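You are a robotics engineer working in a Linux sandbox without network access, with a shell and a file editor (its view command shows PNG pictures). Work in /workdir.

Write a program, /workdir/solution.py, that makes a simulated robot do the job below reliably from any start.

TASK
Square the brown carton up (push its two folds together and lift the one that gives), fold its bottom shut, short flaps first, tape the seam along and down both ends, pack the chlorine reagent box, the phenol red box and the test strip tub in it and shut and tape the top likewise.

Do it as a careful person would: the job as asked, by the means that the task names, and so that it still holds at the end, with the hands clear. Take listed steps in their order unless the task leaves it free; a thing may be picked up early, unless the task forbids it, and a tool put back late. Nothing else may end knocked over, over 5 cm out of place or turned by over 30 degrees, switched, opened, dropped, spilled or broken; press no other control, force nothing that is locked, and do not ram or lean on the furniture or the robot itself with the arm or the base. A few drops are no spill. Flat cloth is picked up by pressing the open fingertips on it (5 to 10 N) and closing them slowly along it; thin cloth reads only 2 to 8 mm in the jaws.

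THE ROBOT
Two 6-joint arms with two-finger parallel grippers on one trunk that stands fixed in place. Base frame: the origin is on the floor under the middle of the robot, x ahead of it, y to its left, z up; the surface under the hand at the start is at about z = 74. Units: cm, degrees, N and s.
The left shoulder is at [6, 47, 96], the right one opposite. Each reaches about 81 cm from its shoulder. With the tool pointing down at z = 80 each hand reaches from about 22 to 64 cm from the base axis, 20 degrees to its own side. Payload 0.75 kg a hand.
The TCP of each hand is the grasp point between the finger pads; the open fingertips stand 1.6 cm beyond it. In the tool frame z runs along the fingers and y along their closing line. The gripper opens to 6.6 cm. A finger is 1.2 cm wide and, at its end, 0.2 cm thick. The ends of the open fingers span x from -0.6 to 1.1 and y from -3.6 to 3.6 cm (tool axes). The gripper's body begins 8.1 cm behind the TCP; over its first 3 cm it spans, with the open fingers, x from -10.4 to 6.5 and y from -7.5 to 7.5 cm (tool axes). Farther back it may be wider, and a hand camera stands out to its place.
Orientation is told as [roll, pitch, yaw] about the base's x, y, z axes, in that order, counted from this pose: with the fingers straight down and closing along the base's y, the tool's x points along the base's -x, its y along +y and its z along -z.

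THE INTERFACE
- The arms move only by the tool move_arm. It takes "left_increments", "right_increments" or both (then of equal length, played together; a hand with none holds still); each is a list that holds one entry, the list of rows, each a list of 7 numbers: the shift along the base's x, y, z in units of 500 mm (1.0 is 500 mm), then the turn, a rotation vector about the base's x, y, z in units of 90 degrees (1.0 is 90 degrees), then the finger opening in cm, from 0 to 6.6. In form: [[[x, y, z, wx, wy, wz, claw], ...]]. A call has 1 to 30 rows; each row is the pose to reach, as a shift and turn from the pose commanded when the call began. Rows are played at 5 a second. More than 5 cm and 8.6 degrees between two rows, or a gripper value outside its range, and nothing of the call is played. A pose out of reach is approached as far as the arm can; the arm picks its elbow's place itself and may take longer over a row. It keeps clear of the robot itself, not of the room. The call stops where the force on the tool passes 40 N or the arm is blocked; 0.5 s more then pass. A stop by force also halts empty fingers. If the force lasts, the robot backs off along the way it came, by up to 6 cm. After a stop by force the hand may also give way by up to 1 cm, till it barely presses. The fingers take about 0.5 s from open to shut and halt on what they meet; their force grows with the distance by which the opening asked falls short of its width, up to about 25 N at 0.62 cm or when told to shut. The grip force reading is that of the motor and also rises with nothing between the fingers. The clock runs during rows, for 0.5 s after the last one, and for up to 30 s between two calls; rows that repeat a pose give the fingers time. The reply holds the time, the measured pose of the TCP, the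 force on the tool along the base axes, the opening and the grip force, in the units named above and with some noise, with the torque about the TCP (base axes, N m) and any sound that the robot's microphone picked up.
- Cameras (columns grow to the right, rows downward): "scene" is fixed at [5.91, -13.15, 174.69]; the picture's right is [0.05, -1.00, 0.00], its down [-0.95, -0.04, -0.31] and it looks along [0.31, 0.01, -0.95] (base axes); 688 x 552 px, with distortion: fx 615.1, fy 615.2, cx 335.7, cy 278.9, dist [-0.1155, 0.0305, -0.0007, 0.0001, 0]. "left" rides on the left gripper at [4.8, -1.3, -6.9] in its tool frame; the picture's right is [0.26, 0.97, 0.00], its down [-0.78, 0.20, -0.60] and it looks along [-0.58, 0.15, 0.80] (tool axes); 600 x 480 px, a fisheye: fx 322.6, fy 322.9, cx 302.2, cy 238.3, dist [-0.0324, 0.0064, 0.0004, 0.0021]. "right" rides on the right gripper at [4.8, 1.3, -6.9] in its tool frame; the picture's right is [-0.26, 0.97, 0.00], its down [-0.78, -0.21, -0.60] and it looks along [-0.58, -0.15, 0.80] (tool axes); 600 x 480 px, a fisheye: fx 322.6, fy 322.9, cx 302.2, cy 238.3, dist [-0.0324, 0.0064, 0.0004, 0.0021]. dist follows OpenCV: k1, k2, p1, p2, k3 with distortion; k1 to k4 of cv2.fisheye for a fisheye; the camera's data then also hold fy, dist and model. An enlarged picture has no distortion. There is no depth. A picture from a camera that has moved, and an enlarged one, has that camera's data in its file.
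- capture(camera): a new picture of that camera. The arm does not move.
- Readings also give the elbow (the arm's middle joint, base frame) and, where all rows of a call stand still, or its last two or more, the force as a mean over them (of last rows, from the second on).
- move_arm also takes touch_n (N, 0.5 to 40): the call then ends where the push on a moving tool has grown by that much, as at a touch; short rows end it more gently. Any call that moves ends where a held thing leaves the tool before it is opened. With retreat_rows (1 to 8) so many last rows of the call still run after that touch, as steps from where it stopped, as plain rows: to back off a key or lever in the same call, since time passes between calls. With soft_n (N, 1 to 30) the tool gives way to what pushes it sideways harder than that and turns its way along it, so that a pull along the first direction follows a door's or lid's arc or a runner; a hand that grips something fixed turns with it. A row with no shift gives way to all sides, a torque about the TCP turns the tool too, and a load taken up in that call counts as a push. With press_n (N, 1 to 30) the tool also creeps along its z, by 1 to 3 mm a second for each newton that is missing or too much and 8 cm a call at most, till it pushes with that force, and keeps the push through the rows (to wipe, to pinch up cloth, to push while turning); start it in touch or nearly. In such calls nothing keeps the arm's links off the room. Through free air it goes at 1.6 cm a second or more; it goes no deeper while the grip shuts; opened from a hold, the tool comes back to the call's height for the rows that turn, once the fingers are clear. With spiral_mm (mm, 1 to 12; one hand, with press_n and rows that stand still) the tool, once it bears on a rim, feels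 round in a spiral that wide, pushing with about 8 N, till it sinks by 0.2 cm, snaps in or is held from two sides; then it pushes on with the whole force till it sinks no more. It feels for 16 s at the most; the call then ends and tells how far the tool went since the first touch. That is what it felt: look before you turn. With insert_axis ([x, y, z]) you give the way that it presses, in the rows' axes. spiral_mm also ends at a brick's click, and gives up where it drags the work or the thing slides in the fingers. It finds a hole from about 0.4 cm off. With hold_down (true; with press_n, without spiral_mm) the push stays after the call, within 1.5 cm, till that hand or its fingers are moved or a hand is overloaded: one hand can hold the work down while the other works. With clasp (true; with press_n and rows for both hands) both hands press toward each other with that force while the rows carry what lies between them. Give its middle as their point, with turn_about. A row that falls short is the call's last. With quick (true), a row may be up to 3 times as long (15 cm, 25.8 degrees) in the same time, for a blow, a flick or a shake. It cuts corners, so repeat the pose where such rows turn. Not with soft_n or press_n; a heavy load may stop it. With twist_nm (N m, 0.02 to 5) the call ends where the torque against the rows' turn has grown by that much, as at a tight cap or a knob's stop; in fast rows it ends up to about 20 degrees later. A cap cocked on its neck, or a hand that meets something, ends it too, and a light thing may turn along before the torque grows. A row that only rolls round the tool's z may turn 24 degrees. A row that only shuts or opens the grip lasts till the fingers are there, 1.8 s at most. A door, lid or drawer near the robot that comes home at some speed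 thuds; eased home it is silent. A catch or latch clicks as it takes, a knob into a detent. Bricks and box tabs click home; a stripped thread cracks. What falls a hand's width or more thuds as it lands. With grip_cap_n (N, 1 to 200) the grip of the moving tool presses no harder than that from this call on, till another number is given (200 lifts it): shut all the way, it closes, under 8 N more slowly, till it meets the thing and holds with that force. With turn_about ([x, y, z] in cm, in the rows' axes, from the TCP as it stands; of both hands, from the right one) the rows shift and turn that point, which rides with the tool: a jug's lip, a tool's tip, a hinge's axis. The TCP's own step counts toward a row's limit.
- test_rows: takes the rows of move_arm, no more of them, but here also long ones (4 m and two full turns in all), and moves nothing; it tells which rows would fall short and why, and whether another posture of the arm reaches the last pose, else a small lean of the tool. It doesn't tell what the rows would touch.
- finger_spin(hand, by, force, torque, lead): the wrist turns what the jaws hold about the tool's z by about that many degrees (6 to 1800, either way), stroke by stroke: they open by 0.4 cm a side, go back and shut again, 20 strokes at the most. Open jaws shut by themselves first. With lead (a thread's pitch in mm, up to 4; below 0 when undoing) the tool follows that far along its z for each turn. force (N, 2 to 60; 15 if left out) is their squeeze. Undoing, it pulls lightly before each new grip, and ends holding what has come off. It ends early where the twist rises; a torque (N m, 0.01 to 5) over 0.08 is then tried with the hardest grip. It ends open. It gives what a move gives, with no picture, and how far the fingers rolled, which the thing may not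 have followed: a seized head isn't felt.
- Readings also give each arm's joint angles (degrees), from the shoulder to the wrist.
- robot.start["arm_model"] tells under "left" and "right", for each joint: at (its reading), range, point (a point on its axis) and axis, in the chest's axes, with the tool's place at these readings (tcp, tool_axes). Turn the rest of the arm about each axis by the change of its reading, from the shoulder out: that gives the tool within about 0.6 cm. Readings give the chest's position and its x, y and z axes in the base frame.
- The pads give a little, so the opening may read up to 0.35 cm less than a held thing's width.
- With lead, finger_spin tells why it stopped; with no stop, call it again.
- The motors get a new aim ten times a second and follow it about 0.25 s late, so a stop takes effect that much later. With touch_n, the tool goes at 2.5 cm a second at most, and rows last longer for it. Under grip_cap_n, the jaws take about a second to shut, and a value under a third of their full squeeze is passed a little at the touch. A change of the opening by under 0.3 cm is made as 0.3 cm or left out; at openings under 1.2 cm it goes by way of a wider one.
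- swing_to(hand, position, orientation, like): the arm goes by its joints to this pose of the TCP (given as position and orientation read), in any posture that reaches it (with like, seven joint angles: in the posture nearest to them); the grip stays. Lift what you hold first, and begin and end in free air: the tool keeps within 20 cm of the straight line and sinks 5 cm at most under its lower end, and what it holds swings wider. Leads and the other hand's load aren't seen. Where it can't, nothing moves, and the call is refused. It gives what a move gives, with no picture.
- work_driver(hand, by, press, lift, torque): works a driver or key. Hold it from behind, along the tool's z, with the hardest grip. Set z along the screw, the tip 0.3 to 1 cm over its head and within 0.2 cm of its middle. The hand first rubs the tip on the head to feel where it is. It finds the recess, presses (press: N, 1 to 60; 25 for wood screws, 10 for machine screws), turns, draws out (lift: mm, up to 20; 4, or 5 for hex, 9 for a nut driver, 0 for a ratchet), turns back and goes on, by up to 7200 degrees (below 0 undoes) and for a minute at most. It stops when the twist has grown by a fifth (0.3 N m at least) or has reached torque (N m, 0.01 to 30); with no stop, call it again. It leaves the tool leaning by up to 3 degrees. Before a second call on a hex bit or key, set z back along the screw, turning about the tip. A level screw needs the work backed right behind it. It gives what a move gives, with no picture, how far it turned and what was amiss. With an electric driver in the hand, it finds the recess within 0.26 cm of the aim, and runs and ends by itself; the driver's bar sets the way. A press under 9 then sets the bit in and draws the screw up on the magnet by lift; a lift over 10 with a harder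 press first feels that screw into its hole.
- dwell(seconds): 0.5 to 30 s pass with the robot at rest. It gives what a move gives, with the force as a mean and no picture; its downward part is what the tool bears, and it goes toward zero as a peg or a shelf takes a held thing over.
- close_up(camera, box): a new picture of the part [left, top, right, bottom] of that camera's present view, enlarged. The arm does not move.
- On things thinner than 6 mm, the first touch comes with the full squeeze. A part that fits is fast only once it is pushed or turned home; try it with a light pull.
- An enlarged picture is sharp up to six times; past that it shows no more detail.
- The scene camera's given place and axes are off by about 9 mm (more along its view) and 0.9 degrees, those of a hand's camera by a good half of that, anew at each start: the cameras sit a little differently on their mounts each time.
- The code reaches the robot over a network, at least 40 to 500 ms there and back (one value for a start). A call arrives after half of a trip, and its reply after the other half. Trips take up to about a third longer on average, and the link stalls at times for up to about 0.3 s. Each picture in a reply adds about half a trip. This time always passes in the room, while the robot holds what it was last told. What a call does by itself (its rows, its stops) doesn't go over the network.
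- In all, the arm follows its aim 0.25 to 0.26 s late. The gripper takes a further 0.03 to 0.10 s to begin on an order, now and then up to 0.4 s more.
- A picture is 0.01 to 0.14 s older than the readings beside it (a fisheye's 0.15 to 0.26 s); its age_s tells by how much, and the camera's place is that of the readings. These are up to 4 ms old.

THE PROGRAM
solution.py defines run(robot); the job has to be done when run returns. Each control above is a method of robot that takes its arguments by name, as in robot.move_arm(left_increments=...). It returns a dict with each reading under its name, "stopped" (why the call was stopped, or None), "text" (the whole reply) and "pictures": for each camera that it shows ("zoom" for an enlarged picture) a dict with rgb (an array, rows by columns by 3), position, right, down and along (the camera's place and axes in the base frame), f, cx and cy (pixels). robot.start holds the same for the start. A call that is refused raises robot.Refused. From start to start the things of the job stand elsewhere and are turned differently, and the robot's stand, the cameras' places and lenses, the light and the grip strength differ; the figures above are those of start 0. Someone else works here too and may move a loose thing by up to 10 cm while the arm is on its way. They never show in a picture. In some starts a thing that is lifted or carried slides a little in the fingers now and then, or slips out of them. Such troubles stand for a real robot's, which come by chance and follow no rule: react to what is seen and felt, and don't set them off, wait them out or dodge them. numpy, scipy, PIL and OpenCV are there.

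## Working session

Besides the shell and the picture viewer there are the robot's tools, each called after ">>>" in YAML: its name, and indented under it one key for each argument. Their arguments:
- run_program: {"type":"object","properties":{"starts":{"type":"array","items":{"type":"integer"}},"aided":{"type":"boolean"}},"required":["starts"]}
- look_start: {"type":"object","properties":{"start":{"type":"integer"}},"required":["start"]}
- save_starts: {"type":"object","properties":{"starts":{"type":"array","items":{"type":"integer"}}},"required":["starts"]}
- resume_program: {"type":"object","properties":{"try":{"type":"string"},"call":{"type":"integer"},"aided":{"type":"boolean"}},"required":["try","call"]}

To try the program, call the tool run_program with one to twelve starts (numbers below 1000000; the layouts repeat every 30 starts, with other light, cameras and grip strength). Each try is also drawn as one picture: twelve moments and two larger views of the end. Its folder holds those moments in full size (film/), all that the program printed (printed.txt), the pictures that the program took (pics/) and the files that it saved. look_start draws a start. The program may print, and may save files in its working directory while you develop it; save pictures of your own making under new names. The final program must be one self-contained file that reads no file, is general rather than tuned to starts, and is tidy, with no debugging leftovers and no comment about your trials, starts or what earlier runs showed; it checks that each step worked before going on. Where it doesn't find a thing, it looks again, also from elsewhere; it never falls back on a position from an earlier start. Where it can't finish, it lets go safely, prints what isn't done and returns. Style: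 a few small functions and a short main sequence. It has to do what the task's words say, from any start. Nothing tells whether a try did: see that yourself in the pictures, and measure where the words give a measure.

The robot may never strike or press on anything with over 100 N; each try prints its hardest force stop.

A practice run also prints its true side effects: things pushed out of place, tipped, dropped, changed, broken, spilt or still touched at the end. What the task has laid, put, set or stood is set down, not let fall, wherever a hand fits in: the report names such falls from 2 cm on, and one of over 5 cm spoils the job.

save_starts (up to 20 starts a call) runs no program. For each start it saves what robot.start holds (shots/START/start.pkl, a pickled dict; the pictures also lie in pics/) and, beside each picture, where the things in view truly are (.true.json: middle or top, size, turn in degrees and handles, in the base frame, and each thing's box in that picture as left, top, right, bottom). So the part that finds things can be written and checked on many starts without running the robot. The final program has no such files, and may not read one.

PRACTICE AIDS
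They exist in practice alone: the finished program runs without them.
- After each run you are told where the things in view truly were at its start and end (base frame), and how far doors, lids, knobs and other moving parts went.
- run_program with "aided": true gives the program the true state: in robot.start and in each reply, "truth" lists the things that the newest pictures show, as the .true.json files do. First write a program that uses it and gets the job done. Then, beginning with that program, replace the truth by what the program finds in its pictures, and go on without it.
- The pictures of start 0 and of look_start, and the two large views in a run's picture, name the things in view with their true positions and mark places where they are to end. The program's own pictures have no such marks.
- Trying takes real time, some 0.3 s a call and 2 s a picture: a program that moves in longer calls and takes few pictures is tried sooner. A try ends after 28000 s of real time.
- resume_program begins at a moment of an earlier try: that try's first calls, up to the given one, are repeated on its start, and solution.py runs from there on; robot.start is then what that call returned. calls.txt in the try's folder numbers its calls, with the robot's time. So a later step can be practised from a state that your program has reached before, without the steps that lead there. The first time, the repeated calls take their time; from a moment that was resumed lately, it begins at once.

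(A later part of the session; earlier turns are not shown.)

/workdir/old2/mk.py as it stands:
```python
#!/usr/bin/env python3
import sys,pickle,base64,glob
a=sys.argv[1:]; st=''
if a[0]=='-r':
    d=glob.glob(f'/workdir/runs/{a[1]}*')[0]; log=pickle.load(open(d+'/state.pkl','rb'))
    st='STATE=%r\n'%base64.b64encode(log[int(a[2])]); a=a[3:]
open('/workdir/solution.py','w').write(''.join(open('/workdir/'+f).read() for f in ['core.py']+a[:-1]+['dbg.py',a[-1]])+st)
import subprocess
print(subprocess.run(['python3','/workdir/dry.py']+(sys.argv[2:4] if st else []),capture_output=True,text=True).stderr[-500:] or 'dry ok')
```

```bash
cd /workdir; sed -n 1,420p job.py
```

```text
# ---------------------------------------------------------------- common moves

WORK = vec(40, -2, 84)
SHUT_TIP, LOWER_TIP = vec(0.2, 0, 1.6), vec(0.2, -3.4, 1.6)
BODY = box((-10.4, -7.5, -14), (6.5, 7.5, -8.1))  # of the gripper, in the tool's frame


def leaning(arm, angle):
    """The fingers down, closing along y and leaning towards the other arm."""
    return rot(X, -arm.side * angle) @ DOWN


def fits(arm, pose):
    """Whether the TCP can take this pose with the gripper clear of the table, the robot's base and the shoulder."""
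    x, y, z = point(pose, BODY).T
    apart = np.hypot(x - arm.shoulder[0], y - arm.shoulder[1])
    return arm.reaches(pose) and ((z > TABLE + 2) & ((x > 19.5) | (z > 84.2)) & (apart > 15)).all()


def aimed(arm, target, axes, distance):
    """The pose from which a hand's camera sees a target clear of the fingers."""
    sight = axes @ unit([-0.25, 0.08 * arm.side, 1])
    return target - sight * distance - axes @ vec(4.8, -1.3 * arm.side, -6.9), axes


def set_hand(arm, opening, tip=ZERO):
    arm.grip, arm.tip = opening, tip


def rise(rig, *arms, height=103):
    """Take the hands straight up, as far as they reach."""
    routes = {}
    for arm in arms:
        poses = [raised(arm.aim, lift) for lift in np.arange(0, height - arm.aim[0][2], 1)]
        routes[arm] = [arm.aim, *filter(arm.reaches, poses)][-1:]
    rig.move(routes, push=dict.fromkeys(arms, ZERO))


def withdraw(rig, *arms):
    """Take empty hands up and to the places from where they watch the work."""
    rise(rig, *arms)
    for arm in arms:
        set_hand(arm, OPEN)
    rig.swing({arm: aimed(arm, WORK, leaning(arm, 48), 46) for arm in arms}, hold=2)
    for arm in arms:
        arm.resync()


def watch(rig, thing, afresh=False):
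    withdraw(rig, *rig.arms)
    thing.find(rig.look(*rig.arms), afresh)


def check_stayed(rig, thing, *arms):
    if not thing.stayed(rig.look(*arms)):
        raise Trouble(f"the {thing.name} was moved")


def hover(rig, thing, goals, height):
    """Bring the tips over their goals, make sure that the thing is still there, and lower them nearly."""
    rig.swing({arm: raised(goal, height) for arm, goal in goals.items()}, hold=2)
    check_stayed(rig, thing, *rig.free)
    rig.move({arm: [raised(goal, 1.5)] for arm, goal in goals.items()}, hold=1)
    rig.settle(*goals)


def survey(rig, arm, place, leans, known=(), distance=38):
    """Pictures of a place on the table with the hand leaning forward and inward, the known things left out."""
    views = []
    for forward, inward in leans:
        pose = aimed(arm, vec(*place, TABLE), rot(Y, -forward) @ leaning(arm, inward), distance)
        if fits(arm, pose):
            rig.swing({arm: pose}, hold=2)
            views += rig.look(arm)
    for view, other in product(views, known):
        view.ignore(other)
    return views


def search(rig, arm, thing, places, known=()):
    """Look for a thing from one place after another, and then at it from all sides."""
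    leans = [(0, 25), (0, 55), (35, 10), (0, -5)]
    for lean, place in product(leans, [thing.x[:2]] * int(thing.x[:2].any()) + places):
        with suppress(Trouble):
            thing.find(survey(rig, arm, place, [lean], known))
            return thing.find(survey(rig, arm, thing.x[:2], leans, known), afresh=True)
    raise Trouble(f"the {thing.name} is nowhere to be seen")


# ---------------------------------------------------------------- getting ready

ARM_ERRORS = vec(*[0.35] * 6, 0.6, 0.6, 0.6, 2, 2, 2, 0.5, 0.5, 0.5)
FLAT_STEPS = vec(2, 2, 8, 0)
SIGHTS = [(0, 0, -110), (-20, 60, -110), (20, 60, -110), (35, 60, -110), (20, 30, -55), (-20, 60, -55),
          (0, 60, 55), (-20, 30, 55), (0, 0, 55), (-20, 60, 110), (20, 30, 110), (35, 30, 110)]
SLOTS = vec((27, 16), (27, 26), (56, 26), (27, 18), (27, 24), (56, 28), (56, 24), (27, 21))  # clear of the work
ITEM_AREA = [(42, 16), (34, 24), (50, 4), (50, 28), (34, 2)]


def park(rig, *arms):
    for arm in arms:
        set_hand(arm, OPEN)
    rig.swing({arm: (vec(30, 52 * arm.side, 104), leaning(arm, 20)) for arm in arms}, hold=2)


def calibrate(rig, carton):
    """Learn where the cameras and the joints' zeros truly are from pictures of the flat carton."""
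    park(rig, *rig.arms)
    views = [view for y in (-30, -18, -6) for view in survey(rig, rig.right, (36, y), [(0, 25)], distance=46)]
    carton.x = carton.guesses(views, FLAT_STEPS)[0]
    park(rig, rig.right)
    middle, views = point(carton.pose, carton.middle), []
    for arm in rig.arms:
        for forward, inward, roll in SIGHTS:
            axes = rot(Y, -forward) @ leaning(arm, inward) @ rot(Z, roll * arm.side)
            poses = [aimed(arm, middle, axes, distance) for distance in (30, 38, 46, 56)]
            for pose in [pose for pose in poses if pose[0][0] > 26 and pose[0][2] > 89 and fits(arm, pose)][:1]:
                rig.swing({arm: pose}, hold=2)
                views += rig.look(arm)
        park(rig, arm)

    def shape(x):
        rig.left.errors, rig.right.errors = np.split(x[3:], 2)
        return lying_shape([*x[:3], 2])

    for twist in (0, 20, -20, 40, -40):
        _, guess = climb(views, carton.model, vec(*carton.x[:2], carton.x[2] + twist, 2), FLAT_STEPS)
        x, support = fit(views, Model(shape, (CARD,), 0), np.r_[guess[:3], np.zeros(30)],
                         np.r_[5, 5, 8, ARM_ERRORS, ARM_ERRORS], (50, 40, 30, 30, 20, 20, 12, 12, 8, 5, 3, 3))
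        shape(x if support > 0.7 else 0 * x)
        if support > 0.7:
            carton.x = vec(*x[:3], 2)
            return
    raise Trouble("the pictures of the carton do not agree")


def reach_for(rig, arm, item, hold):
    """Bring the open fingers round an item; hold is the TCP's pose in the item's frame."""
    set_hand(arm, OPEN)
    rig.swing({arm: backed(item.at(*hold), 12)}, hold=2)
    if item.find(rig.look(arm)) > 2:
        raise Trouble(f"the {item.name} was moved")
    rig.go(arm, backed(item.at(*hold), 5), hold=1)
    rig.settle(arm)
    rig.go(arm, item.at(*hold), speed=1.5, hold=1)


def grip(rig, arm, item):
    rig.clench(arm, 0, item.squeeze)
    check_held(arm, item)


def has(arm, item):
    return arm.grip == 0 and abs(arm.width - item.width) < 0.8


def check_held(arm, item):
    if not has(arm, item):
        raise Trouble(f"the {item.name} is not in the hand")


@contextmanager
def holding(rig, arm, item, hold):
    """Pick an item up for some work. Where that fails, put it back."""
    reach_for(rig, arm, item, hold)
    grip(rig, arm, item)
    try:
        yield
    except Trouble:
        if has(arm, item):
            rise(rig, arm)
            rig.swing({arm: raised(item.at(*hold), 16)}, speed=3)
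            put(rig, arm, item, hold, item.pose)
        raise


def put(rig, arm, item, hold, place):
    """Lower the item in the hand onto its place and let go."""
    pose = within(place, *hold)
    rig.go(arm, raised(pose, 2), hold=1)
    rig.settle(arm)
    check_held(arm, item)
    rig.go(arm, pose, speed=1, hold=1)
    rig.clench(arm, min(OPEN, item.width + 1.6))
    item.x = vec(*place[0][:2], heading(place[1][:, 0]))


def ways_to_move(arm, item, spots, things):
    """The grips, most upright first, that take an item to one of the free spots, and its pose there."""
    outward, room = unit((item.pose[0] - arm.shoulder) * (1, 1, 0)), vec(item.length / 2 + 1, 4.6)
    free = [spot for spot in spots if all(thing.clears(spot, room) for thing in things if thing is not item)]
    if item.round:
        item.x[2] = heading(outward)
    yaws = arm.side * vec(-30, -60, -90) if item.round else (0, 180)
    for tilt, flip, spot, yaw in product(range(0, 56, 5), (0, 180), free, yaws):
        lean = rot(np.cross(outward, Z) @ item.pose[1], tilt)
        hold, place = (Z * (item.height - 0.4), lean @ rot(Z, flip) @ DOWN), on_table(*spot, yaw)
        ends = item.at(*hold), within(place, *hold)
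        if abs(arm.solve(ends[1])[5]) < 120 and all(
                fits(arm, pose) and arm.reaches(raised(pose, 6), backed(pose, 12)) for pose in ends):
            yield arm, item, hold, place


def clear_table(rig, carton, items):
    """Set the items aside, each in a slot and lengthwise. What the left hand cannot reach, the right one passes."""
    for item in items:
        search(rig, rig.left, item, ITEM_AREA, [carton])
    for _ in range(7):
        loose, things = [item for item in items if not item.stowed()], [carton, *items]
        if not loose:
            return
        ways = chain(*[ways_to_move(rig.left, item, SLOTS, things) for item in loose],
                     *[ways_to_move(rig.right, item, item.x[:2] + vec((-8, 8), (-3, 9), (-11, 3)), things)
                       for item in loose])
        for arm, item, hold, place in islice(ways, 1):
            park(rig, rig.left if arm is rig.right else rig.right)
            with holding(rig, arm, item, hold):
                rig.shift(arm, Z * 6)
                rig.swing({arm: raised(within(place, *hold), 6)}, speed=3)
                put(rig, arm, item, hold, place)
            set_hand(arm, OPEN)
            rig.go(arm, backed(arm.aim, 12), hold=2)
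            item.find(rig.look(arm))
    raise Trouble("the items cannot be set aside")


def slide(rig, carton, spots, stations):
    """Press fingertips on these spots of the flat carton and lead it through the stations."""
    for arm in spots:
        set_hand(arm, 0, SHUT_TIP)
    hover(rig, carton, {arm: carton.at((*spot, 0.8), DOWN) for arm, spot in spots.items()}, 8)
    for arm in spots:
        rig.bear(arm, -Z * 6, 3)
    rig.move({arm: [within(on_table(*x), (*spot, arm.aim[0][2] - TABLE), DOWN) for x in stations]
              for arm, spot in spots.items()}, speed=1.2, hold=2)


def drag(rig, carton):
    """Slide the flat carton to where both hands can work on it. At first only the right one may reach it."""
    goal = vec(44.2, -1, -2)
    for _ in range(6):
        watch(rig, carton)
        x = carton.x[:3]
        if (np.abs(goal - x) < (1.1, 2, 5)).all():
            return
        end = goal + np.clip(goal - x, (-0.3, -0.8, -2), (0.3, 0.8, 2))  # the fingers trail
        stations = (end[0], min(x[1], end[1]), end[2]), end
        if rig.left.reaches(*[within(on_table(*place), (-4, 9, 11), DOWN) for place in (x, *stations)]):
            slide(rig, carton, {rig.left: (-4, 9), rig.right: (0, -14)}, stations)
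        else:
            slide(rig, carton, {rig.right: (0, -6.5)}, [x + Y * max(3, -6 - x[1])])
    raise Trouble("the carton does not slide into place")


# ---------------------------------------------------------------- squaring up

def loosen(rig, carton):
    """Pin the lower layer and lift the right fold, so that the carton no longer lies dead flat."""
    left, right = rig.arms
    for arm in rig.arms:
        set_hand(arm, OPEN, LOWER_TIP)
    hover(rig, carton, {left: carton.at((-13.8, 4, 0), rot(Y, -35) @ rot(Z, -90) @ DOWN),
                        right: carton.at((-8.5, -28, 0), leaning(right, 42))}, 10)
    across, along, _ = carton.pose[1].T
    for arm in rig.arms:
        rig.bear(arm, -Z * 3, 3)
        rig.shift(arm, Z * (0.6 if arm is left else 0.2), push=ZERO, hold=1)
        rig.settle(arm)
    rig.shift(left, across * 2, speed=0.5, hold=1)
    rig.bear(left, -Z * 6, 2)
    rig.shift(right, along * 2.4, push=along * 6, speed=0.5, hold=1)
    start, axes = right.aim
    arc = [(start + (along * (1 - cos(angle)) + Z * sin(angle)) * 15, axes) for angle in (0, 10, 20, 30)]
    rig.go(right, *arc, speed=1, hold=10)
    rig.go(right, *arc[::-1], (start - along * 3.5 + Z * 0.5, axes), push=ZERO, speed=1.5)
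    rig.shift(left, Z * 1.2 - across * 0.6, Z * 6 - across, push=ZERO)


def stop_left_fold(rig, carton, ready):
    """Set the left fingers against the left fold, and bring the right ones to the pose that is given."""
    set_hand(rig.left, 0, SHUT_TIP)
    hover(rig, carton, {rig.left: carton.at((0, 13, 0), leaning(rig.left, 45)), rig.right: raised(ready, -1.5)}, 8)
    rig.bear(rig.left, -Z * 3, 3)
    rig.shift(rig.left, Z * 0.35, push=ZERO)
    rig.shift(rig.left, carton.pose[1] @ (0, -1.3, 0), speed=0.5)
    rig.shift(rig.left, -Z * 0.35, push=-Z * 3)


def clear_left_fold(rig, carton):
    rig.shift(rig.left, carton.pose[1] @ (0, 2, 3), carton.pose[1] @ (0, 12, 14), push=ZERO)


def push_folds(rig, carton):
    """Push the two folds together, and lift the right one as it gives."""
    def finger(angle, out=0):
        place = vec(0, -9.7 - out - 15.2 * cos(angle), max(0.9, 15.2 * sin(angle) - 1.2))
        return carton.at(place, DOWN)

    set_hand(rig.right, 0, SHUT_TIP)
    stop_left_fold(rig, carton, finger(carton.x[3], 3))
    rig.go(rig.right, *map(finger, np.linspace(carton.x[3], 80, 12)), speed=0.8, hold=1)
    rig.wait(4)
    rig.go(rig.right, *[finger(angle, out) for angle, out in ((70, 0.5), (55, 1.5), (45, 3), (45, 8))], speed=1.5)
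    clear_left_fold(rig, carton)
    carton.x[3] = 45


def overbend(rig, carton, farthest):
    """Take the right fold between the fingers and lead it past square, for it springs back."""
    def corner(angle, radius):
        place = vec(0, -10.5 - radius * cos(angle), 0.35 + radius * sin(angle))
        return carton.at(place, leaning(right, 90 - max(42, angle / 2 + 5)))

    right, first = rig.right, min(carton.x[3], 88)
    set_hand(right, 2.4)
    stop_left_fold(rig, carton, backed(corner(first, 15.6), 4))
    rig.go(right, *[corner(angle, 15.4) for angle in np.linspace(first, 88, 7)], corner(88, 15), speed=1)
    clear_left_fold(rig, carton)
    rig.go(right, *[corner(angle, 15.2) for angle in np.linspace(95, farthest, 6)], speed=1, hold=1)
    rig.wait(5)
    rig.go(right, *[corner(angle, 15.8) for angle in np.linspace(farthest, 85, 6)], speed=1.5)
    rig.go(right, backed(right.aim, 5))
    carton.x[3] = 88


def square(rig, carton):
    farthest = 128
    for _ in range(9):
        watch(rig, carton)
        carton.x[3] = abs(carton.x[3])
        if carton.x[3] > 76:
            return
        if carton.x[3] < 5.5:
            drag(rig, carton)
            loosen(rig, carton)
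        elif carton.x[3] < 28:
            push_folds(rig, carton)
        else:
            overbend(rig, carton, farthest)
            farthest = min(farthest + 5, 135)
    raise Trouble("the carton does not stay square")


# ---------------------------------------------------------------- turning the carton

ON_FLAPS, ON_BOTTOM = 17.7, 10.5  # the heights of the upper hinges
ACROSS, ALONG, TURNED = vec(39, 0, 0), vec(36.5, -7, 80), vec(37, -2, -90)  # the places where it is worked on


def clasping(arm, angle, dip):
    """The fingers towards the other hand, rolled about y. At a great dip their slippery shells would touch first."""
    return rot(X, arm.side * dip) @ rot(Y, angle) @ np.column_stack([-Z, X * arm.side, -Y * arm.side])


def clasp(rig, carton, hand, station, force):
    """Press the carton between both hands; hand(arm, *station, out) is a hand's pose so far out from it."""
    rig.swing({arm: raised(hand(arm, *station, 9), 10) for arm in rig.arms})
    hover(rig, carton, {arm: hand(arm, *station, 9) for arm in rig.arms}, 1.5)
    rig.both(hand, [(*station, 3), (*station, 0.8)], speed=1.5)
    rig.both(hand, [station], push={arm: -Y * arm.side * force for arm in rig.arms}, hold=2)


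def unclasp(rig, hand, station):
    rig.both(hand, [(*station, 1)], push=dict.fromkeys(rig.arms, ZERO))
    rig.both(hand, [(*station, 5)], speed=1.5)


def roll(rig, carton, half, force, start, end):
    """Clasp the carton between the fingertips of both hands, lift it, roll it about y and set it down.

    start and end hold the point between the hands, the yaw, the roll and the dip of the fingers.
    """
    def hand(arm, x, y, z, yaw, angle, dip, out=0):
        return within((vec(x, y, z), rot(Z, yaw)), Y * arm.side * (half + out), clasping(arm, angle, dip))

    def check_clasp():
        if (rig.right.error - rig.left.error)[1] > force / 7:
            raise Trouble("the carton is not between the hands")

    clasp(rig, carton, hand, start, force)
    check_clasp()
    aloft = np.linspace(start, end, 13)
    aloft[:, 2] = TABLE + 19.5
    rig.both(hand, aloft[:1], speed=0.8)
    check_clasp()
    rig.both(hand, aloft[1:], speed=1.5)
    check_clasp()
    rig.both(hand, [end], speed=0.8, hold=2)
    unclasp(rig, hand, end)


def true_up(rig, carton):
    """Clasp the end walls between the open fingertips and twist them square, for a skewed carton jams its flaps."""
    def hand(arm, x, y, yaw, angle, out=0):
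        axes = rot(Z, angle - 90) @ clasping(arm, 180, 5)
        return within(on_table(x, y, yaw), (0, arm.side * (11.35 + out), ON_FLAPS - 4.5), axes)

    beyond = 0
    for _ in range(4):
        watch(rig, carton)
        start, lack = carton.x[:4], 90 - carton.x[3]
        if abs(lack) < 3:
            return
        beyond += np.clip(lack, -6, 6)
        for arm in rig.arms:
            set_hand(arm, OPEN, SHUT_TIP)
        clasp(rig, carton, hand, start, 5)
        rig.both(hand, [(*ACROSS, 90 + beyond)], speed=0.4, hold=1)
        rig.wait(15)
        rig.both(hand, [(*ACROSS, 90)], speed=0.4, hold=1)
        unclasp(rig, hand, (*ACROSS, 90))
        carton.x[:4] = *ACROSS, 90
    raise Trouble("the carton does not stay square")


def stand(rig, carton):
    """Stand the lying carton on its top flaps. The open right fingers keep it from swinging and from folding up."""
    if not carton.hinge:
```

```bash
cd /workdir; sed -n 420,770p job.py; cat main.py
```

```text
    if not carton.hinge:
        watch(rig, carton)
        set_hand(rig.left, 0, SHUT_TIP)
        set_hand(rig.right, OPEN, SHUT_TIP)
        start = (*point(carton.pose, (0, 0.1 - 4.5 * cos(carton.x[3]), 9.3)), carton.x[2], 90, 6)
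        roll(rig, carton, 11.35, 7, start, (ACROSS[0] + 1.45, ACROSS[1], TABLE + 12.55, 0, 180, 5))
        carton.stands(*ACROSS, ON_FLAPS)
    true_up(rig, carton)


def turn_over(rig, carton):
    """Stand the carton on its taped bottom."""
    watch(rig, carton)
    for arm in rig.arms:
        set_hand(arm, 0, SHUT_TIP)
    start = (*carton.x[:2], TABLE + 11.4, wrap(carton.x[2], 90), 180, 5)
    roll(rig, carton, 7.85, 8, start, (*TURNED[:2], TABLE + 6.7, 0, 0, 8))
    carton.stands(*TURNED, ON_BOTTOM)


def ways_to_swivel(rig, carton, stations):
    """For each hand and long flap, the hand's poses at as many of the stations as it reaches."""
    for arm, side in product(rig.arms[::1 if stations[3, 2] < -5 else -1], (-1, 1)):
        hold = vec(side * WIDTH / 2, 0, carton.hinge + FLAP - 1.7), leaning(arm, 12) @ rot(Z, -90 * arm.side)
        way = [within(on_table(*x), *hold) for x in stations]
        yield arm, list(takewhile(lambda pose: arm.reaches(pose, raised(pose, 5.5)), way))


def swivel(rig, carton, goal):
    """Take the carton by a long flap and bring it round to the goal."""
    for _ in range(5):
        watch(rig, carton)
        if (np.abs(carton.x[:3] - goal) < (1.2, 1.5, 4)).all():
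            return
        stations = np.linspace(carton.x[:3], goal, 7)
        arm, way = max(ways_to_swivel(rig, carton, stations), key=lambda choice: len(choice[1]))
        if not way:
            break
        set_hand(arm, 5)
        hover(rig, carton, {arm: way[0]}, 5.5)
        rig.go(arm, way[0], speed=1.5)
        rig.clench(arm, 0, 15)
        rig.go(arm, *[raised(pose, 0.6) for pose in way], way[-1], speed=1.5, hold=2)
        rig.clench(arm, 5)
        carton.x[:3] = stations[len(way) - 1]
    raise Trouble("the carton does not turn into place")


# ---------------------------------------------------------------- folding

def fold_short_flaps(rig, carton):
    """Bend both short flaps far down into the carton and hold them there, so that they come to rest level."""
    def finger(arm, inward, height):
        axes = leaning(arm, 5) @ rot(Z, -45 * arm.side)
        return carton.facing((0, arm.side * (LENGTH / 2 - inward), height - 0.4), axes)

    for _ in range(3):
        swivel(rig, carton, ACROSS)
        if min(carton.x[4:6]) > 55:
            return
        for arm in rig.arms:
            set_hand(arm, 0, SHUT_TIP)
        hover(rig, carton, {arm: finger(arm, -2.5, 4) for arm in rig.arms}, 10)
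        arc = [(4 * sin(angle), 4 * cos(angle)) for angle in range(-30, 121, 15)]
        rig.both(finger, [*arc, (2.6, -3.8), (2.2, -4.4)], speed=1, hold=1)
        rig.wait(25)
        rig.both(finger, [(3.5, -3), (3, 4), (0, 10)], speed=1.5)
        carton.x[4:6] = 88
    raise Trouble("the short flaps do not stay down")


def fold_long_flaps(rig, carton):
    """Bend the long flaps down one after the other, each against the other hand, and hold them there."""
    def finger(arm, *places):
        inward, height = places[arm is rig.left]
        return carton.facing((0, arm.side * (7.85 - inward), 0.2 + height), leaning(arm, 45))

    arc = [(0.3, 4.6), (1.5, 4.5), (3, 4.3), (4.3, 3.8), (5, 2.8), (5, 1.5), (4.7, 0.2)]
    brace = [0.3, 1, 1.7, 2, 1.7, 1, 0.3]
    swivel(rig, carton, ALONG)
    for _ in range(3):
        if min(carton.x[6:]) > 30:
            return
        for arm in rig.arms:
            set_hand(arm, OPEN, vec(0.2, -3.3 * arm.side, 1.6))
        start = (-2.5, 4.6), (-2.5, 3)
        hover(rig, carton, {arm: finger(arm, *start) for arm in rig.arms}, 10)
        rig.both(finger, [start, *[(place, (more, 3)) for place, more in zip(arc, brace)],
                          *[((4.7 + more, 0.2), place) for place, more in zip(arc, brace)]], speed=0.7, hold=1)
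        rig.wait(25)
        rig.both(finger, [(place, place) for place in ((3.5, 2), (2, 5), (-4, 9))], speed=1.5)
        carton.x[6:] = 48
        watch(rig, carton)
    raise Trouble("the long flaps do not stay down")


# ---------------------------------------------------------------- taping

GUN_AREA = [(40, -52), (46, -62), (34, -42)]
GRASP, ROLLER = vec(-5, -1.75, 2.4), vec(13.75, -4.65, 3)  # in the gun's frame
UPRIGHT = np.column_stack([-Z, X, -Y])  # the gun's axes at work
FLIPPED = rot(Z, 180) @ DOWN  # the hand's axes on the gun, its camera towards the nose
CARRY = vec(38, -50, 101)
# The gun pivots between the pads. The hand's pitch to it when the handle rests on the gripper, and at work:
RESTING, WORKING = 50, 42
CREEP = 4  # how far that pitch grows when the roller is pressed on the far wall
HOLDING = 21  # the force with which the left hand holds the carton down
ROLLER_TIP = (ROLLER - GRASP) @ rot(Y, -WORKING) @ FLIPPED


def roller(carton, place, lean, pitch=WORKING):
    """The pose of the right hand's tip that puts the gun's roller at this place of the carton."""
    axes = rot(Y, -pitch) @ FLIPPED
    return within(carton.facing(place, rot(Y, -lean) @ UPRIGHT), GRASP - ROLLER + axes @ ROLLER_TIP, axes)


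def carried(arm, pose):
    """The pose at the carrying place for which the wrist is turned as for this one."""
    return CARRY, rot(Z, heading(CARRY - arm.shoulder) - heading(pose[0] - arm.shoulder)) @ pose[1]


def take_gun(rig, gun):
    """Take the gun by the front of its handle, at a height that is felt from the table."""
    arm = rig.right
    search(rig, arm, gun, GUN_AREA)
    set_hand(arm, OPEN)
    holds = [(GRASP - X * 1.5, rot(Z, twist) @ FLIPPED) for twist in (0, 4, -4, 8, -8, 12, -12)]
    reach_for(rig, arm, gun, max(holds, key=lambda hold: abs(arm.solve(gun.at(*hold))[5]) < 168))
    rig.bear(arm, -Z * 3, 3)
    rig.shift(arm, Z * 0.9, gun.pose[1][:, 0] * 2.5, push=ZERO, speed=1.5, hold=1)
    rig.settle(arm)
    grip(rig, arm, gun)
    gun.home = gun.home or arm.pose
    arm.load, arm.load_at = Z * 4.4, vec(5, -2.5, 4)


def over_home(home, ahead, height, lean=0):
    """The hand's pose ahead of the one in which the gun lies on the table and above it, leaning back."""
    return within(home, (ahead, 0, -height), rot(Y, lean))


def lift_gun(rig, gun):
    arm, start = rig.right, rig.right.aim
    rig.go(arm, over_home(start, 1, 6), over_home(start, 2, 20, 20), speed=1.5)
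    rig.swing({arm: carried(arm, start)}, speed=2.5)
    check_held(arm, gun)


def return_gun(rig, gun):
    """Lay the gun down where it was taken. Its nose comes down first."""
    arm = rig.right
    rise(rig, *rig.arms, height=98)
    arm.tip = ZERO
    rig.swing({arm: (CARRY, DOWN)}, speed=2.5)
    rig.swing({arm: carried(arm, gun.home)}, speed=2.5)
    rig.swing({arm: over_home(gun.home, 2, 18, 20)}, speed=2.5)
    rig.go(arm, over_home(gun.home, 2.8, 10, 20), over_home(gun.home, 0.8, 5, 10), speed=0.8)
    arm.load = ZERO
    rig.go(arm, over_home(gun.home, -0.7, 1.5), over_home(gun.home, -0.7, 0), speed=0.8, hold=2)
    check_held(arm, gun)
    rig.clench(arm, OPEN)
    gun.home = None
    rig.go(arm, backed(arm.aim, 12), hold=2)


@contextmanager
def wielding(rig, gun):
    """Take the gun up for some work, and lay it back whether that succeeds or not."""
    take_gun(rig, gun)
    try:
        lift_gun(rig, gun)
        yield
    finally:
        if has(rig.right, gun):
            return_gun(rig, gun)
        rig.right.load = ZERO


def hold_shut(rig, carton):
    """Press the long flaps down at the near end, a finger of the left hand on each."""
    def fingers(height):
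        return carton.facing((-8, 0, height), rot(Y, -20) @ rot(Z, 180) @ DOWN)

    arm = rig.left
    set_hand(arm, OPEN, SHUT_TIP)
    hover(rig, carton, {arm: fingers(5)}, 3)
    for arm.grip, height in ((OPEN, 4), (5.6, 3), (4.8, 1.8), (4.8, 0.8)):
        rig.go(arm, fingers(height), speed=0.6)
    rig.bear(arm, -Z * HOLDING, 3)


def set_gun(rig, carton):
    """With the gun's plate against the carton's side, turn the hand to its working pitch."""
    arm = rig.right
    rig.swing({arm: (CARRY, DOWN)}, speed=2.5)
    set_hand(arm, 0, ROLLER_TIP)
    rig.swing({arm: roller(carton, (1, -20, -1), 5, RESTING + 8)}, speed=2.5)
    rig.go(arm, roller(carton, (1, -12, -3), 5, RESTING), speed=2, hold=1)
    rig.settle(arm)
    rig.clench(arm, 0, 10)
    rig.go(arm, roller(carton, (1, -10.6, -3), 5, WORKING - CREEP), speed=1, hold=2)
    rig.clench(arm, 0)
    rig.go(arm, roller(carton, (3, -13, -3), 5), roller(carton, (14.5, -13, -4), 9),
           roller(carton, (14.5, 0, -5), 9), speed=1.5, hold=1)
    rig.settle(arm)


def tape_end(rig, carton, end, start, finish):
    """Roll tape over the far (1) or the near (-1) end wall; start and finish are the roller's height and lean."""
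    def wall(off, height, lean):
        return roller(carton, (end * (12.7 + off), 0, height), lean)

    (left, right), out = rig.arms, carton.facing(ZERO, np.eye(3))[1][:, 0] * end
    for force in (7.5, 8.5, 9):
        rips, depth = rig.rips, force * (0.28 if end > 0 else 0.1)  # the gun gives in the fingers
        rig.go(right, wall(1, *start), speed=1, hold=1)
        rig.move({right: [wall(-depth, *start)], left: [left.aim]},
                 push={right: -out * force, left: out * 3 - Z * HOLDING}, speed=0.5, hold=2)
        rig.go(right, wall(-depth, *finish), speed=0.4, hold=1)
        rig.move({right: [wall(0.3, *finish)], left: [left.aim]}, push={right: ZERO, left: -Z * HOLDING}, speed=0.5)
        if rig.rips > rips:
            return
    raise Trouble("the tape does not stick to the end wall")


def tape_seam(rig, carton):
    """Roll the tape on along the seam, the left hand making way. Gives the roller's height there."""
    def seam(along, height, lean=11):
        return roller(carton, (along, 0, height), lean)

    def finger(*place):
        return carton.facing(place, leaning(left, 45) @ rot(Z, 135))

    (left, right), rips = rig.arms, rig.rips
    rig.go(right, seam(12.8, 2.6, 9), seam(11.6, 3.7), seam(9.2, 3.7), speed=0.6, hold=1)
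    rig.bear(right, -Z * 8, 4)
    top = right.aim[0][2] - TABLE - carton.hinge
    rig.go(right, seam(1, top), speed=0.4, hold=1)
    rig.go(left, raised(left.aim, 3), finger(-8, 12, 5), push=ZERO)
    rig.go(right, seam(-10.8, top), speed=0.4, hold=1)
    if rig.rips < rips + 5:
        raise Trouble("the tape does not stick to the seam")
    left.grip = 0
    rig.go(left, finger(5, 12, 5), finger(5, 3.5, 3), finger(5, 3.5, 1), speed=2)
    rig.bear(left, -Z * HOLDING, 3)
    rig.go(right, seam(-11, top + 0.6), push=ZERO, speed=0.5)
    rig.go(right, seam(-11.5, top + 0.8, 50), seam(-13.3, top, 55), speed=1.2)
    return top


def lay_strip(rig, carton, gun):
    """Lay one strip up the far end, along the seam and down the near end."""
    left, right = rig.arms
    hold_shut(rig, carton)
    set_gun(rig, carton)
    check_held(right, gun)
    tape_end(rig, carton, 1, (-5, -2), (0, 5))
    top = tape_seam(rig, carton)
    tape_end(rig, carton, -1, (top - 3.7, 57), (top - 6.6, 57))
    rig.go(right, roller(carton, (-14.5, 0, 0), 50), roller(carton, (-14.5, 0, 4), 45),
           roller(carton, (-8, -18, 6), 15), speed=2)
    carton.taped, carton.x[6:] = True, 90
    rig.shift(left, Z * 4, Y * 10 + Z * 3, push=ZERO)


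def tape(rig, carton, gun):
    """Tape the upper flaps shut. A gun that has slipped from the hand is brought back to its place."""
    watch(rig, carton)
    while gun.home or not carton.taped:
        with wielding(rig, gun):
            if not carton.taped:
                lay_strip(rig, carton, gun)
    watch(rig, carton, afresh=True)
    carton.taped = min(carton.x[6:]) > 75
    if not carton.taped:
        raise Trouble("the tape does not hold the flaps down")


# ---------------------------------------------------------------- packing

FLOOR = 0.75  # of the carton, over the table
SLANT = rot(Y, -26) @ DOWN  # at this lean the gripper fits between the long flaps


def filled(rig, carton):
    """Look into the carton. Gives the area, in square cm, that is bluer than its brown floor."""
    arm = rig.left
    rig.swing({arm: aimed(arm, vec(*carton.x[:2] - (1, 0), TABLE + 4), rot(Y, 10) @ leaning(arm, 12), 27)}, hold=2)
    view, = rig.look(arm)
    floor = np.stack(np.meshgrid(np.arange(-7, 7, 0.5), np.arange(-10.5, 10.5, 0.5), 2), -1)[:, :, 0]
    blue = sample(view.colours[..., 2], view.project(point(carton.pose, floor)))
    return np.sum(blue > 2 * np.median(blue) + 0.025) / 4


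def lower_in(rig, carton, item, stations):
    """Lower the item in the hand into the carton at the first of these places along it, and go on to the others.

    The gripper is nearly as long as the carton, so the item in the hand has to shove another to the end.
    """
    def inside(along, height, across=2.5):
        return carton.facing((along, -across, FLOOR + height - carton.hinge), rot(Z, -90) @ SLANT)

    arm = rig.left
    rig.shift(arm, Z * 23)
    rig.swing({arm: inside(0, 26, 3.3)}, speed=3, hold=2)
    check_held(arm, item)
    check_stayed(rig, carton, rig.right)
    rig.settle(arm)
    rig.go(arm, inside(0, 9.5, 3.3), inside(stations[0], 8.5), speed=1.5, hold=1)
    rig.settle(arm)
    rig.go(arm, *[inside(along, 5) for along in stations], inside(stations[-1], max(item.nape + 0.3, 3.7)),
           speed=0.8, hold=2)
    rig.clench(arm, item.width + 1)
    rig.go(arm, inside(stations[-1], 7), inside(0, 9.5, 3.3), inside(0, 21, 3.3), speed=2)


def pack(rig, carton, items, stations):
    """Pack the first of these items."""
    item = items[0]
    for _ in range(3):
        swivel(rig, carton, TURNED)
        area = filled(rig, carton)
        if area > carton.filled_before.setdefault(item.name, area) + 6:
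            return
        clear_table(rig, carton, items)
        item.x[2] *= not item.round
        withdraw(rig, rig.right)
        spot = vec(max(0, item.length / 2 - 3.2), 0, item.nape)
        holds = [(rot(Z, flip) @ spot, rot(Z, flip) @ SLANT) for flip in (0, 180)]
        with holding(rig, rig.left, item, min(holds, key=lambda hold: abs(backed(item.at(*hold), 10)[0][0] - 41))):
            lower_in(rig, carton, item, stations)
    raise Trouble(f"the {item.name} is not in the carton")


def work(rig, carton, items, gun):
    return [("find the carton", calibrate, carton),
            ("set the items aside", clear_table, carton, items),
            ("slide the carton into place", drag, carton),
            ("square the carton up", square, carton),
            ("stand the carton bottom up", stand, carton),
            ("fold the short bottom flaps", fold_short_flaps, carton),
            ("fold the long bottom flaps", fold_long_flaps, carton),
            ("tape the bottom", tape, carton, gun),
            ("turn the carton over", turn_over, carton),
            ("pack the chlorine reagent box", pack, carton, items, [-3]),
            ("pack the phenol red box", pack, carton, items[1:], [3, -3.4, 3.3]),
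            ("pack the test strip tub", pack, carton, items[2:], [-2.4, -1.9]),
            ("fold the short top flaps", fold_short_flaps, carton),
            ("fold the long top flaps", fold_long_flaps, carton),
            ("tape the top", tape, carton, gun)]


def recover(rig):
    """Let go and get clear."""
    for arm in rig.arms:
        with suppress(Trouble):
            rig.clench(arm, OPEN)
            rig.go(arm, backed(arm.aim, 2.5), push=ZERO)
    with suppress(Trouble):
        withdraw(rig, *rig.arms)


def attempt(rig, step, *things):
    """Do a step, and begin it anew where it fails."""
    for remaining in (3, 2, 1, 0):
        try:
            return step(rig, *things)
        except Trouble:
            recover(rig)
            if not remaining:
                raise


def run(robot):
    rig = Rig(robot)
    steps = work(rig, Carton(), contents(), Gun())
    for i, (_, step, *things) in enumerate(steps):
        try:
            attempt(rig, step, *things)
        except (Trouble, robot.Refused) as trouble:
            print(f"Stopped, because {trouble}. Not done:", "; ".join(name for name, *_ in steps[i:]))
            return
```

```bash
cd /workdir; cat dbg.py; cat mk.py; cat x1.py x10.py; ls runs | tail -30
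```

```text
# ---- dev harness
import pickle, base64, time, traceback, sys
from PIL import Image
np.set_printoptions(precision=2,suppress=True,linewidth=200)
class D: known={}; fresh=set(); base=0; calls=0; log={}; last=None; t=0; finds=0; heard=[]; shots=0
LOG=sys.stdout if 'dry' in __import__('os').getcwd() else open('log.txt','w')
def say(*a): print(f'[{D.base+D.calls}]',' '.join(' '.join(str(x) for x in a).split()).replace('[ ','[').replace('. ',' ').replace('.]',']').replace(' ]',']'),file=LOG,flush=True)
class Spy:
    def __init__(s,r): s.r=r; s.start=r.start; s.Refused=r.Refused; s.see(r.start)
    def see(s,r):
        if 'truth' in r: D.known.update({t['name']:t for t in r['truth']}); D.fresh={t['name'] for t in r['truth']}
        if 'left_position' in r: D.last={k:v for k,v in r.items() if k!='pictures'}
        h=[l[7:] for l in r.get('text','').split('\n') if l.startswith('heard')]; D.heard+=h
        if r.get('stopped'): say('STOP',r['stopped'][:130])
        elif ' short' in r.get('text',''): say('TEXT',[l[:200] for l in r['text'].split('\n') if 'short' in l])
    def __getattr__(s,n):
        def f(**k):
            r=getattr(s.r,n)(**k); D.calls+=1
            if D.calls>globals().get('CAP',1e9): say('CAP'); raise SystemExit
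            s.see(r); return r
        return f
def flaps():
    fl={}
    for n,t in D.known.items():
        n=n.split()
        if n[0]=='brown' and 'now' in t:
            k=''.join(w[0] for w in n[2:]); fl['W' if k[1]=='w' else k[:2]]=180-t['now'] if k=='bw' else t['now']
    return ' '.join(f'{k}={v:.0f}' for k,v in sorted(fl.items()) if abs(v)>0.7)
def true_x(th):
    t=D.known.get({'carton':'brown carton','tape gun':'blue tape gun'}.get(th.name,th.name))
    if not t: return None
    if th.name!='carton': return vec(*t['centre'][:2],t['yaw'])
    if len(th.x)==4: return vec(*t['centre'][:2],t['yaw']+90)
    l,r=(D.known.get(f'brown carton {s} wall') for s in ('left','right'))
    if l and r:
        l,r=vec(*l['centre']),vec(*r['centre']); return vec(*(l+r)[:2]/2,th.x[2]+wrap(heading(l-r)-90-th.x[2],180))
def line(tag='',*arms):
    o=tag
    for a in arms: o+=f" {a.name[0].upper()}{a.pose[0].round(1)} e{a.error.round(1)} F{np.round(D.last[a.name+'_force'])}"+(f" w{a.width}" if a.grip<6.6 else '')
    t=D.known.get('brown carton'); h=D.heard[:]; D.heard.clear()
    say(o,f"C{t['centre']} y{t['yaw']:.0f} t{t['tilt']}" if t else '',flaps(),h or '')
def keep(file,views,**k):
    pickle.dump(dict(views=[(dict(v.lens,rgb=cv2.imencode('.jpg',v.lens['rgb'],[1,95])[1]),v.arm.name,v.q,v.arm.errors) for v in views],whites={v.arm.name:v.arm.whites[:15] for v in views},known=D.known,**k),open(file+'.pkl','wb'))
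_fit=fit
def fit(*a,**k):
    x,D.support=_fit(*a,**k)
    D.fitx=x; D.best=max(getattr(D,'best',0),D.support)
    if len(x)>20: say('calib',D.support.round(2),len(a[0]),'L',x[3:18].round(1),'R',x[18:].round(1)); keep('calib',a[0])
    return x,D.support
_find=Thing.find
def find(th,views,*a,**k):
    x0=th.x.copy(); n=f'f{D.base+D.calls:04d}'; keep(n,views,name=th.name,x=x0,hinge=getattr(th,'hinge',None)); D.best=0
    try: r=_find(th,views,*a,**k)
    except Trouble: say('NOT FOUND',th.name,round(float(D.best),2),true_x(th)); raise
    t=true_x(th); d='?' if t is None else np.r_[th.x[:2]-t[:2],0 if 'tub' in th.name else wrap(th.x[2]-t[2])].round(1)
    if th.name=='carton' and t is not None: D.gauge=vec(*d[:2],0)
    say('find',th.name[:6],''.join(v.arm.name[0] for v in views),th.x.round(1),'err',d,f's{D.best:.2f} moved {r:.1f}',flaps() if th.name=='carton' else '',*[h for h in D.heard if '=' in h]); D.heard[:]=[h for h in D.heard if '=' not in h]; return r
Thing.find=find
_stayed=Thing.stayed
def stayed(th,views):
    keep(f'f{D.base+D.calls:04d}',views,name=th.name,x=th.x,hinge=getattr(th,'hinge',None)); r=_stayed(th,views)
    if not r or D.support<0.7: say('stayed',r,round(float(D.support),2),(D.fitx-th.x).round(1))
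    return r
Thing.stayed=stayed
_recover=recover
def recover(rig):
    e=sys.exc_info()[1]; say('TROUBLE',e,[f.name for f in traceback.extract_tb(e.__traceback__)][1:4] if e else ''); line('',*rig.arms)
    if globals().get('STRICT'): raise SystemExit
    _recover(rig)
_play=Rig.play
def play(rig,tracks,*a,**k):
    for arm,rows in tracks.items():
        for q in rows:
            if (q<JOINT_RANGE[:,0]-3).any() or (q>JOINT_RANGE[:,1]+3).any(): say('RANGE',arm.name,q.round(0),[f.name for f in traceback.extract_stack()][-5:-1]); break
    _play(rig,tracks,*a,**k); st=traceback.extract_stack(); fs=[f for f in st if f.name in TRACE]
    if fs and 'brown carton' in D.known and not any(f.name in ('withdraw','swing','settle','rise') for f in st):
        f=fs[-1]; c=D.things[0]; t=true_x(c); P=c.pose; o=f'{f.name[:6]}:{(f.line or "")[4:22]}|'
        for arm in tracks: o+=f" {arm.name[0].upper()}{((arm.pose[0]-P[0])@P[1]).round(2)} e{(arm.error@P[1]).round(1)} F{np.round(D.last[arm.name+'_force'])}"+(f" w{arm.width}" if arm.grip<6.6 else '')
        h=D.heard[:]; D.heard.clear(); tt=D.known['brown carton']
        say(o,'C',np.r_[((vec(*t[:2],74)-P[0])@P[1])[:2],wrap(t[2]-c.x[2])].round(1) if t is not None else '',f"z{tt['centre'][2]} t{tt['tilt']}",flaps(),h or '')
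Rig.play=play; TRACE=()
def snap(rig,c,name=None,at=None,half=90):
    v=rig.look(c)[0]; p=v.lens
    if at is not None:
        u,w=v.project(vec(*at)); H,W=p['rgb'].shape[:2]; hv=half*H/W; u=np.clip(u,half,W-half); w=np.clip(w,hv,H-hv)
        p=rig.robot.close_up(camera=c.name,box=[int(u-half),int(w-hv),int(u+half),int(w+hv)])['pictures']['zoom']
    if name is None: name=f'a{D.shots:02d}'; D.shots+=1
    Image.fromarray(p['rgb']).save(name+'.png'); keep(name,[v]); return v
def mark(rig,things,tag):
    st=([{k:v for k,v in o.__dict__.items() if k not in('model','robot','stand','left','right','arms')} for o in (rig.left,rig.right,rig,*things)],D.known,D.base+D.calls,D.last)
    D.log[tag]=pickle.dumps(st); pickle.dump(D.log,open('state.pkl','wb'))
def run(robot):
    st=pickle.loads(base64.b64decode(STATE)) if 'STATE' in globals() else None
    if st and 'left_position' not in robot.start: robot.start=dict(st[3],**robot.start)
    robot=Spy(robot); rig=Rig(robot); carton,items,gun=Carton(),contents(),Gun(); things=[carton,*items,gun]
    if st:
        for o,d in zip((rig.left,rig.right,rig,*things),[d for d in st[0] if set(d)!={'errors'}]): o.__dict__.update(d)
        D.known,D.base=st[1],st[2]; carton.taped=getattr(carton,'taped',False)
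        if len(carton.x)==7: carton.x=np.insert(carton.x,3,88); carton.spread=np.r_[carton.spread,12]
        if len(carton.x)>4: carton.model=standing(carton.hinge)
    D.rig,D.things=rig,things
    steps=work(rig,carton,items,gun)
    try:
        for i,(name,step,*args) in enumerate(steps):
            if i<FIRST: continue
            mark(rig,things,i); say(f'== {i} {name} t={D.last["clock"]:.0f}')
            if i>LAST: break
            attempt(rig,step,*args)
        else: mark(rig,things,len(steps)); say(f'== end t={D.last["clock"]:.0f}')
        if 'extra' in globals(): extra(rig,carton,items,gun)
    except Trouble as e: say('GAVE UP',e)
    except SystemExit: pass
    except Exception:
        if LOG is sys.stdout: raise
        say('CRASH',traceback.format_exc()[-900:]); print('crash')
def scene(rig,tag=None):
    p=rig.robot.capture(camera='scene')['pictures']['scene']
    Image.fromarray(p['rgb']).save(f's{D.shots:02d}.png'); D.shots+=1
    if tag is not None: line(tag,*rig.arms)
def gtrue(rig,tag=''):
    """hold parameters from the truth"""
    arm=rig.right; g=D.known['blue tape gun']; p,R=arm.pose_at(arm.q); off=getattr(D,'gauge',ZERO)
    c=R.T@(vec(*g['centre'])+off-p); h=R.T@(vec(*g['handles'][0])+off-p)
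    F=D.things[0].facing(ZERO,np.eye(3)); d=unit(c-h); n=unit(np.cross(d,Y)); n=n if n[2]<0 else -n
    x=rot(n,-11)@d; y=np.cross(n,x); G=np.column_stack([x,y,n]); tcp=vec(0,0,2.9)-G.T@c
    say(tag,f"p{np.degrees(np.arcsin(G[2,0])):.0f} k{-np.degrees(np.arcsin(G[1,0])):.0f}",(tcp-GRASP).round(1),'ro',((p+R@(c+G@(ROLLER-Z*2.9))-F[0])@F[1]).round(1),f"w{arm.width}",'' if 'blue tape gun' in D.fresh else 'STALE',D.heard[:] or ''); D.heard.clear()
    return tcp,G.T
_filled=filled
def filled(rig,carton):
    _l=rig.look; vs=[]; rig.look=lambda *a: vs.extend(_l(*a)) or vs
    a=_filled(rig,carton); del rig.look; keep(f'fill{D.base+D.calls:04d}',vs,x=carton.x); t=true_x(carton); o=''
    if t is not None:
        T=on_table(*t[:2],wrap(t[2],90))
        for it in D.things[1:4]:
            k=D.known[it.name]; p=(vec(*k['centre'])-T[0])@T[1]
            if norm(p[:2])<13: o+=f" {it.name[:2]}{p.round(1)}y{wrap(k['yaw']-t[2],180):.0f}t{k['tilt']}"
    say('filled',a,o); return a
_bear=Rig.bear
def bear(rig,arm,force,most):
    _bear(rig,arm,force,most); f=traceback.extract_stack()[-2].name
    if f in('take_gun','loosen','stop_left_fold','drag'): D.heard.append(f'{f[:4]}{arm.name[0]}={arm.pose[0][2]-74:.2f}')
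Rig.bear=bear
#!/usr/bin/env python3
"""mk.py [-r TRY STEP] [-l LAST] [-s] [extra.py]"""
import sys,pickle,base64,glob,subprocess
a=sys.argv[1:]; tail='FIRST,LAST=0,99\n'; first=0; last=99; st=''; ex=''; dry=[]
while a:
    k=a.pop(0)
    if k=='-r':
        d=glob.glob(f'/workdir/runs/{a.pop(0)}*')[0]; tag=a.pop(0); tag=int(tag) if tag.isdigit() else tag; b=pickle.load(open(d+'/state.pkl','rb'))[tag]
        first=tag if isinstance(tag,int) else 99; st+='STATE=%r\n'%base64.b64encode(b); print('resume',d.split('/')[-1],'call',pickle.loads(b)[2]); dry=[d.split('start')[-1]]
    elif k=='-l': last=int(a.pop(0))
    elif k=='-t': st+='TRACE=%r\n'%a.pop(0).split(',')
    elif k=='-c': st+='CAP=%d\n'%int(a.pop(0))
    elif k=='-s': st+='STRICT=1\n'
    else: ex+=open(k).read()
src=''.join(open('/workdir/'+f).read() for f in ('core.py','see.py','job.py','main.py','dbg.py'))+ex+f'FIRST,LAST={first},{last}\n'+st
open('/workdir/solution.py','w').write(src)
r=subprocess.run(['python3','/workdir/dry.py']+dry,capture_output=True,text=True); print(r.stdout[-1500:],r.stderr[-1200:])
_pl=Rig.play
def pl(rig,tracks,*a,**k):
    _pl(rig,tracks,*a,**k); st=traceback.extract_stack()
    fs=[f for f in st if f.name in ('tape_end','tape_seam','set_gun','take_gun','lay_strip','lift_gun','return_gun')]
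    if fs and not any(f.name in('settle','search','bear','recover','reach_for') for f in st) and 'blue tape gun' in D.known and rig.right in tracks and D.things[0].hinge:
        c=D.things[0]; F=c.facing(ZERO,np.eye(3)); o=f'{(fs[-1].line or "")[4:30]}|'; arm=rig.right
        o+=f" {((arm.pose[0]-F[0])@F[1]).round(1)} e{(arm.error@F[1]).round(1)}"
        gtrue(rig,o+f" T{D.last['right_ft_torque'][1]} F{norm(vec(*D.last['right_force'])):.0f} C{(true_x(c)-c.x[:3]+getattr(D,'gauge',0)).round(1)}")
    fs=[f for f in st if f.name=='lower_in']
    if fs and not any(f.name in('settle','search','pick','swivel') for f in st) and 'brown carton' in D.known:
        c=D.things[0]; F=c.facing(ZERO,np.eye(3)); arm=rig.left; t=true_x(c); T=on_table(*t[:2],wrap(t[2],90))
        o=f'{(fs[-1].line or "")[4:26]}| {((arm.pose[0]-F[0])@F[1]+Z*c.hinge).round(1)} e{(arm.error@F[1]).round(1)} F{np.round(D.last["left_force"])} w{arm.width} C{(t-c.x[:3]).round(1)}'
        for it in D.things[1:4]:
            k=D.known[it.name]; p=(vec(*k['centre'])-T[0])@T[1]
            if norm(p[:2])<13: o+=f" {it.name[:2]}{p.round(1)}y{wrap(k['yaw']-t[2],180):.0f}t{k['tilt']}"
        say(o,flaps().replace('bb=90','').replace('fb=90','').replace('lb=90','').replace('rb=90',''),D.heard[:] or ''); D.heard.clear()


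Rig.play=pl
def tape_shots(rig,carton):
    c=carton; top=c.facing(ZERO,np.eye(3)); left,right=rig.arms
    for arm,loc,f,i in ((right,(-11,0,-3),55,20),(right,(11,0,-3),-35,50),(left,(0,0,0),0,20)):
        t=point(top,loc)
        for d in (24,28,33):
            pose=aimed(arm,t,rot(Y,-f)@leaning(arm,i),d)
            if fits(arm,pose): rig.swing({arm:pose},hold=2); snap(rig,arm,at=t,half=170); withdraw(rig,arm); break

_to=turn_over
def turn_over(rig,carton): tape_shots(rig,carton); _to(rig,carton)
def extra(rig,carton,items,gun): tape_shots(rig,carton)
107_start1
108_start1
109_start1
110_start0
110_start1
110_start17
110_start20
110_start28
110_start5
111_start20
112_start20
113_start13
113_start19
113_start2
113_start25
113_start3
113_start7
114_start11
114_start13
114_start16
114_start19
114_start25
114_start28
114_start3
114_start7
115_start7
116_start7
117_start7
118_start7
119_start7
```

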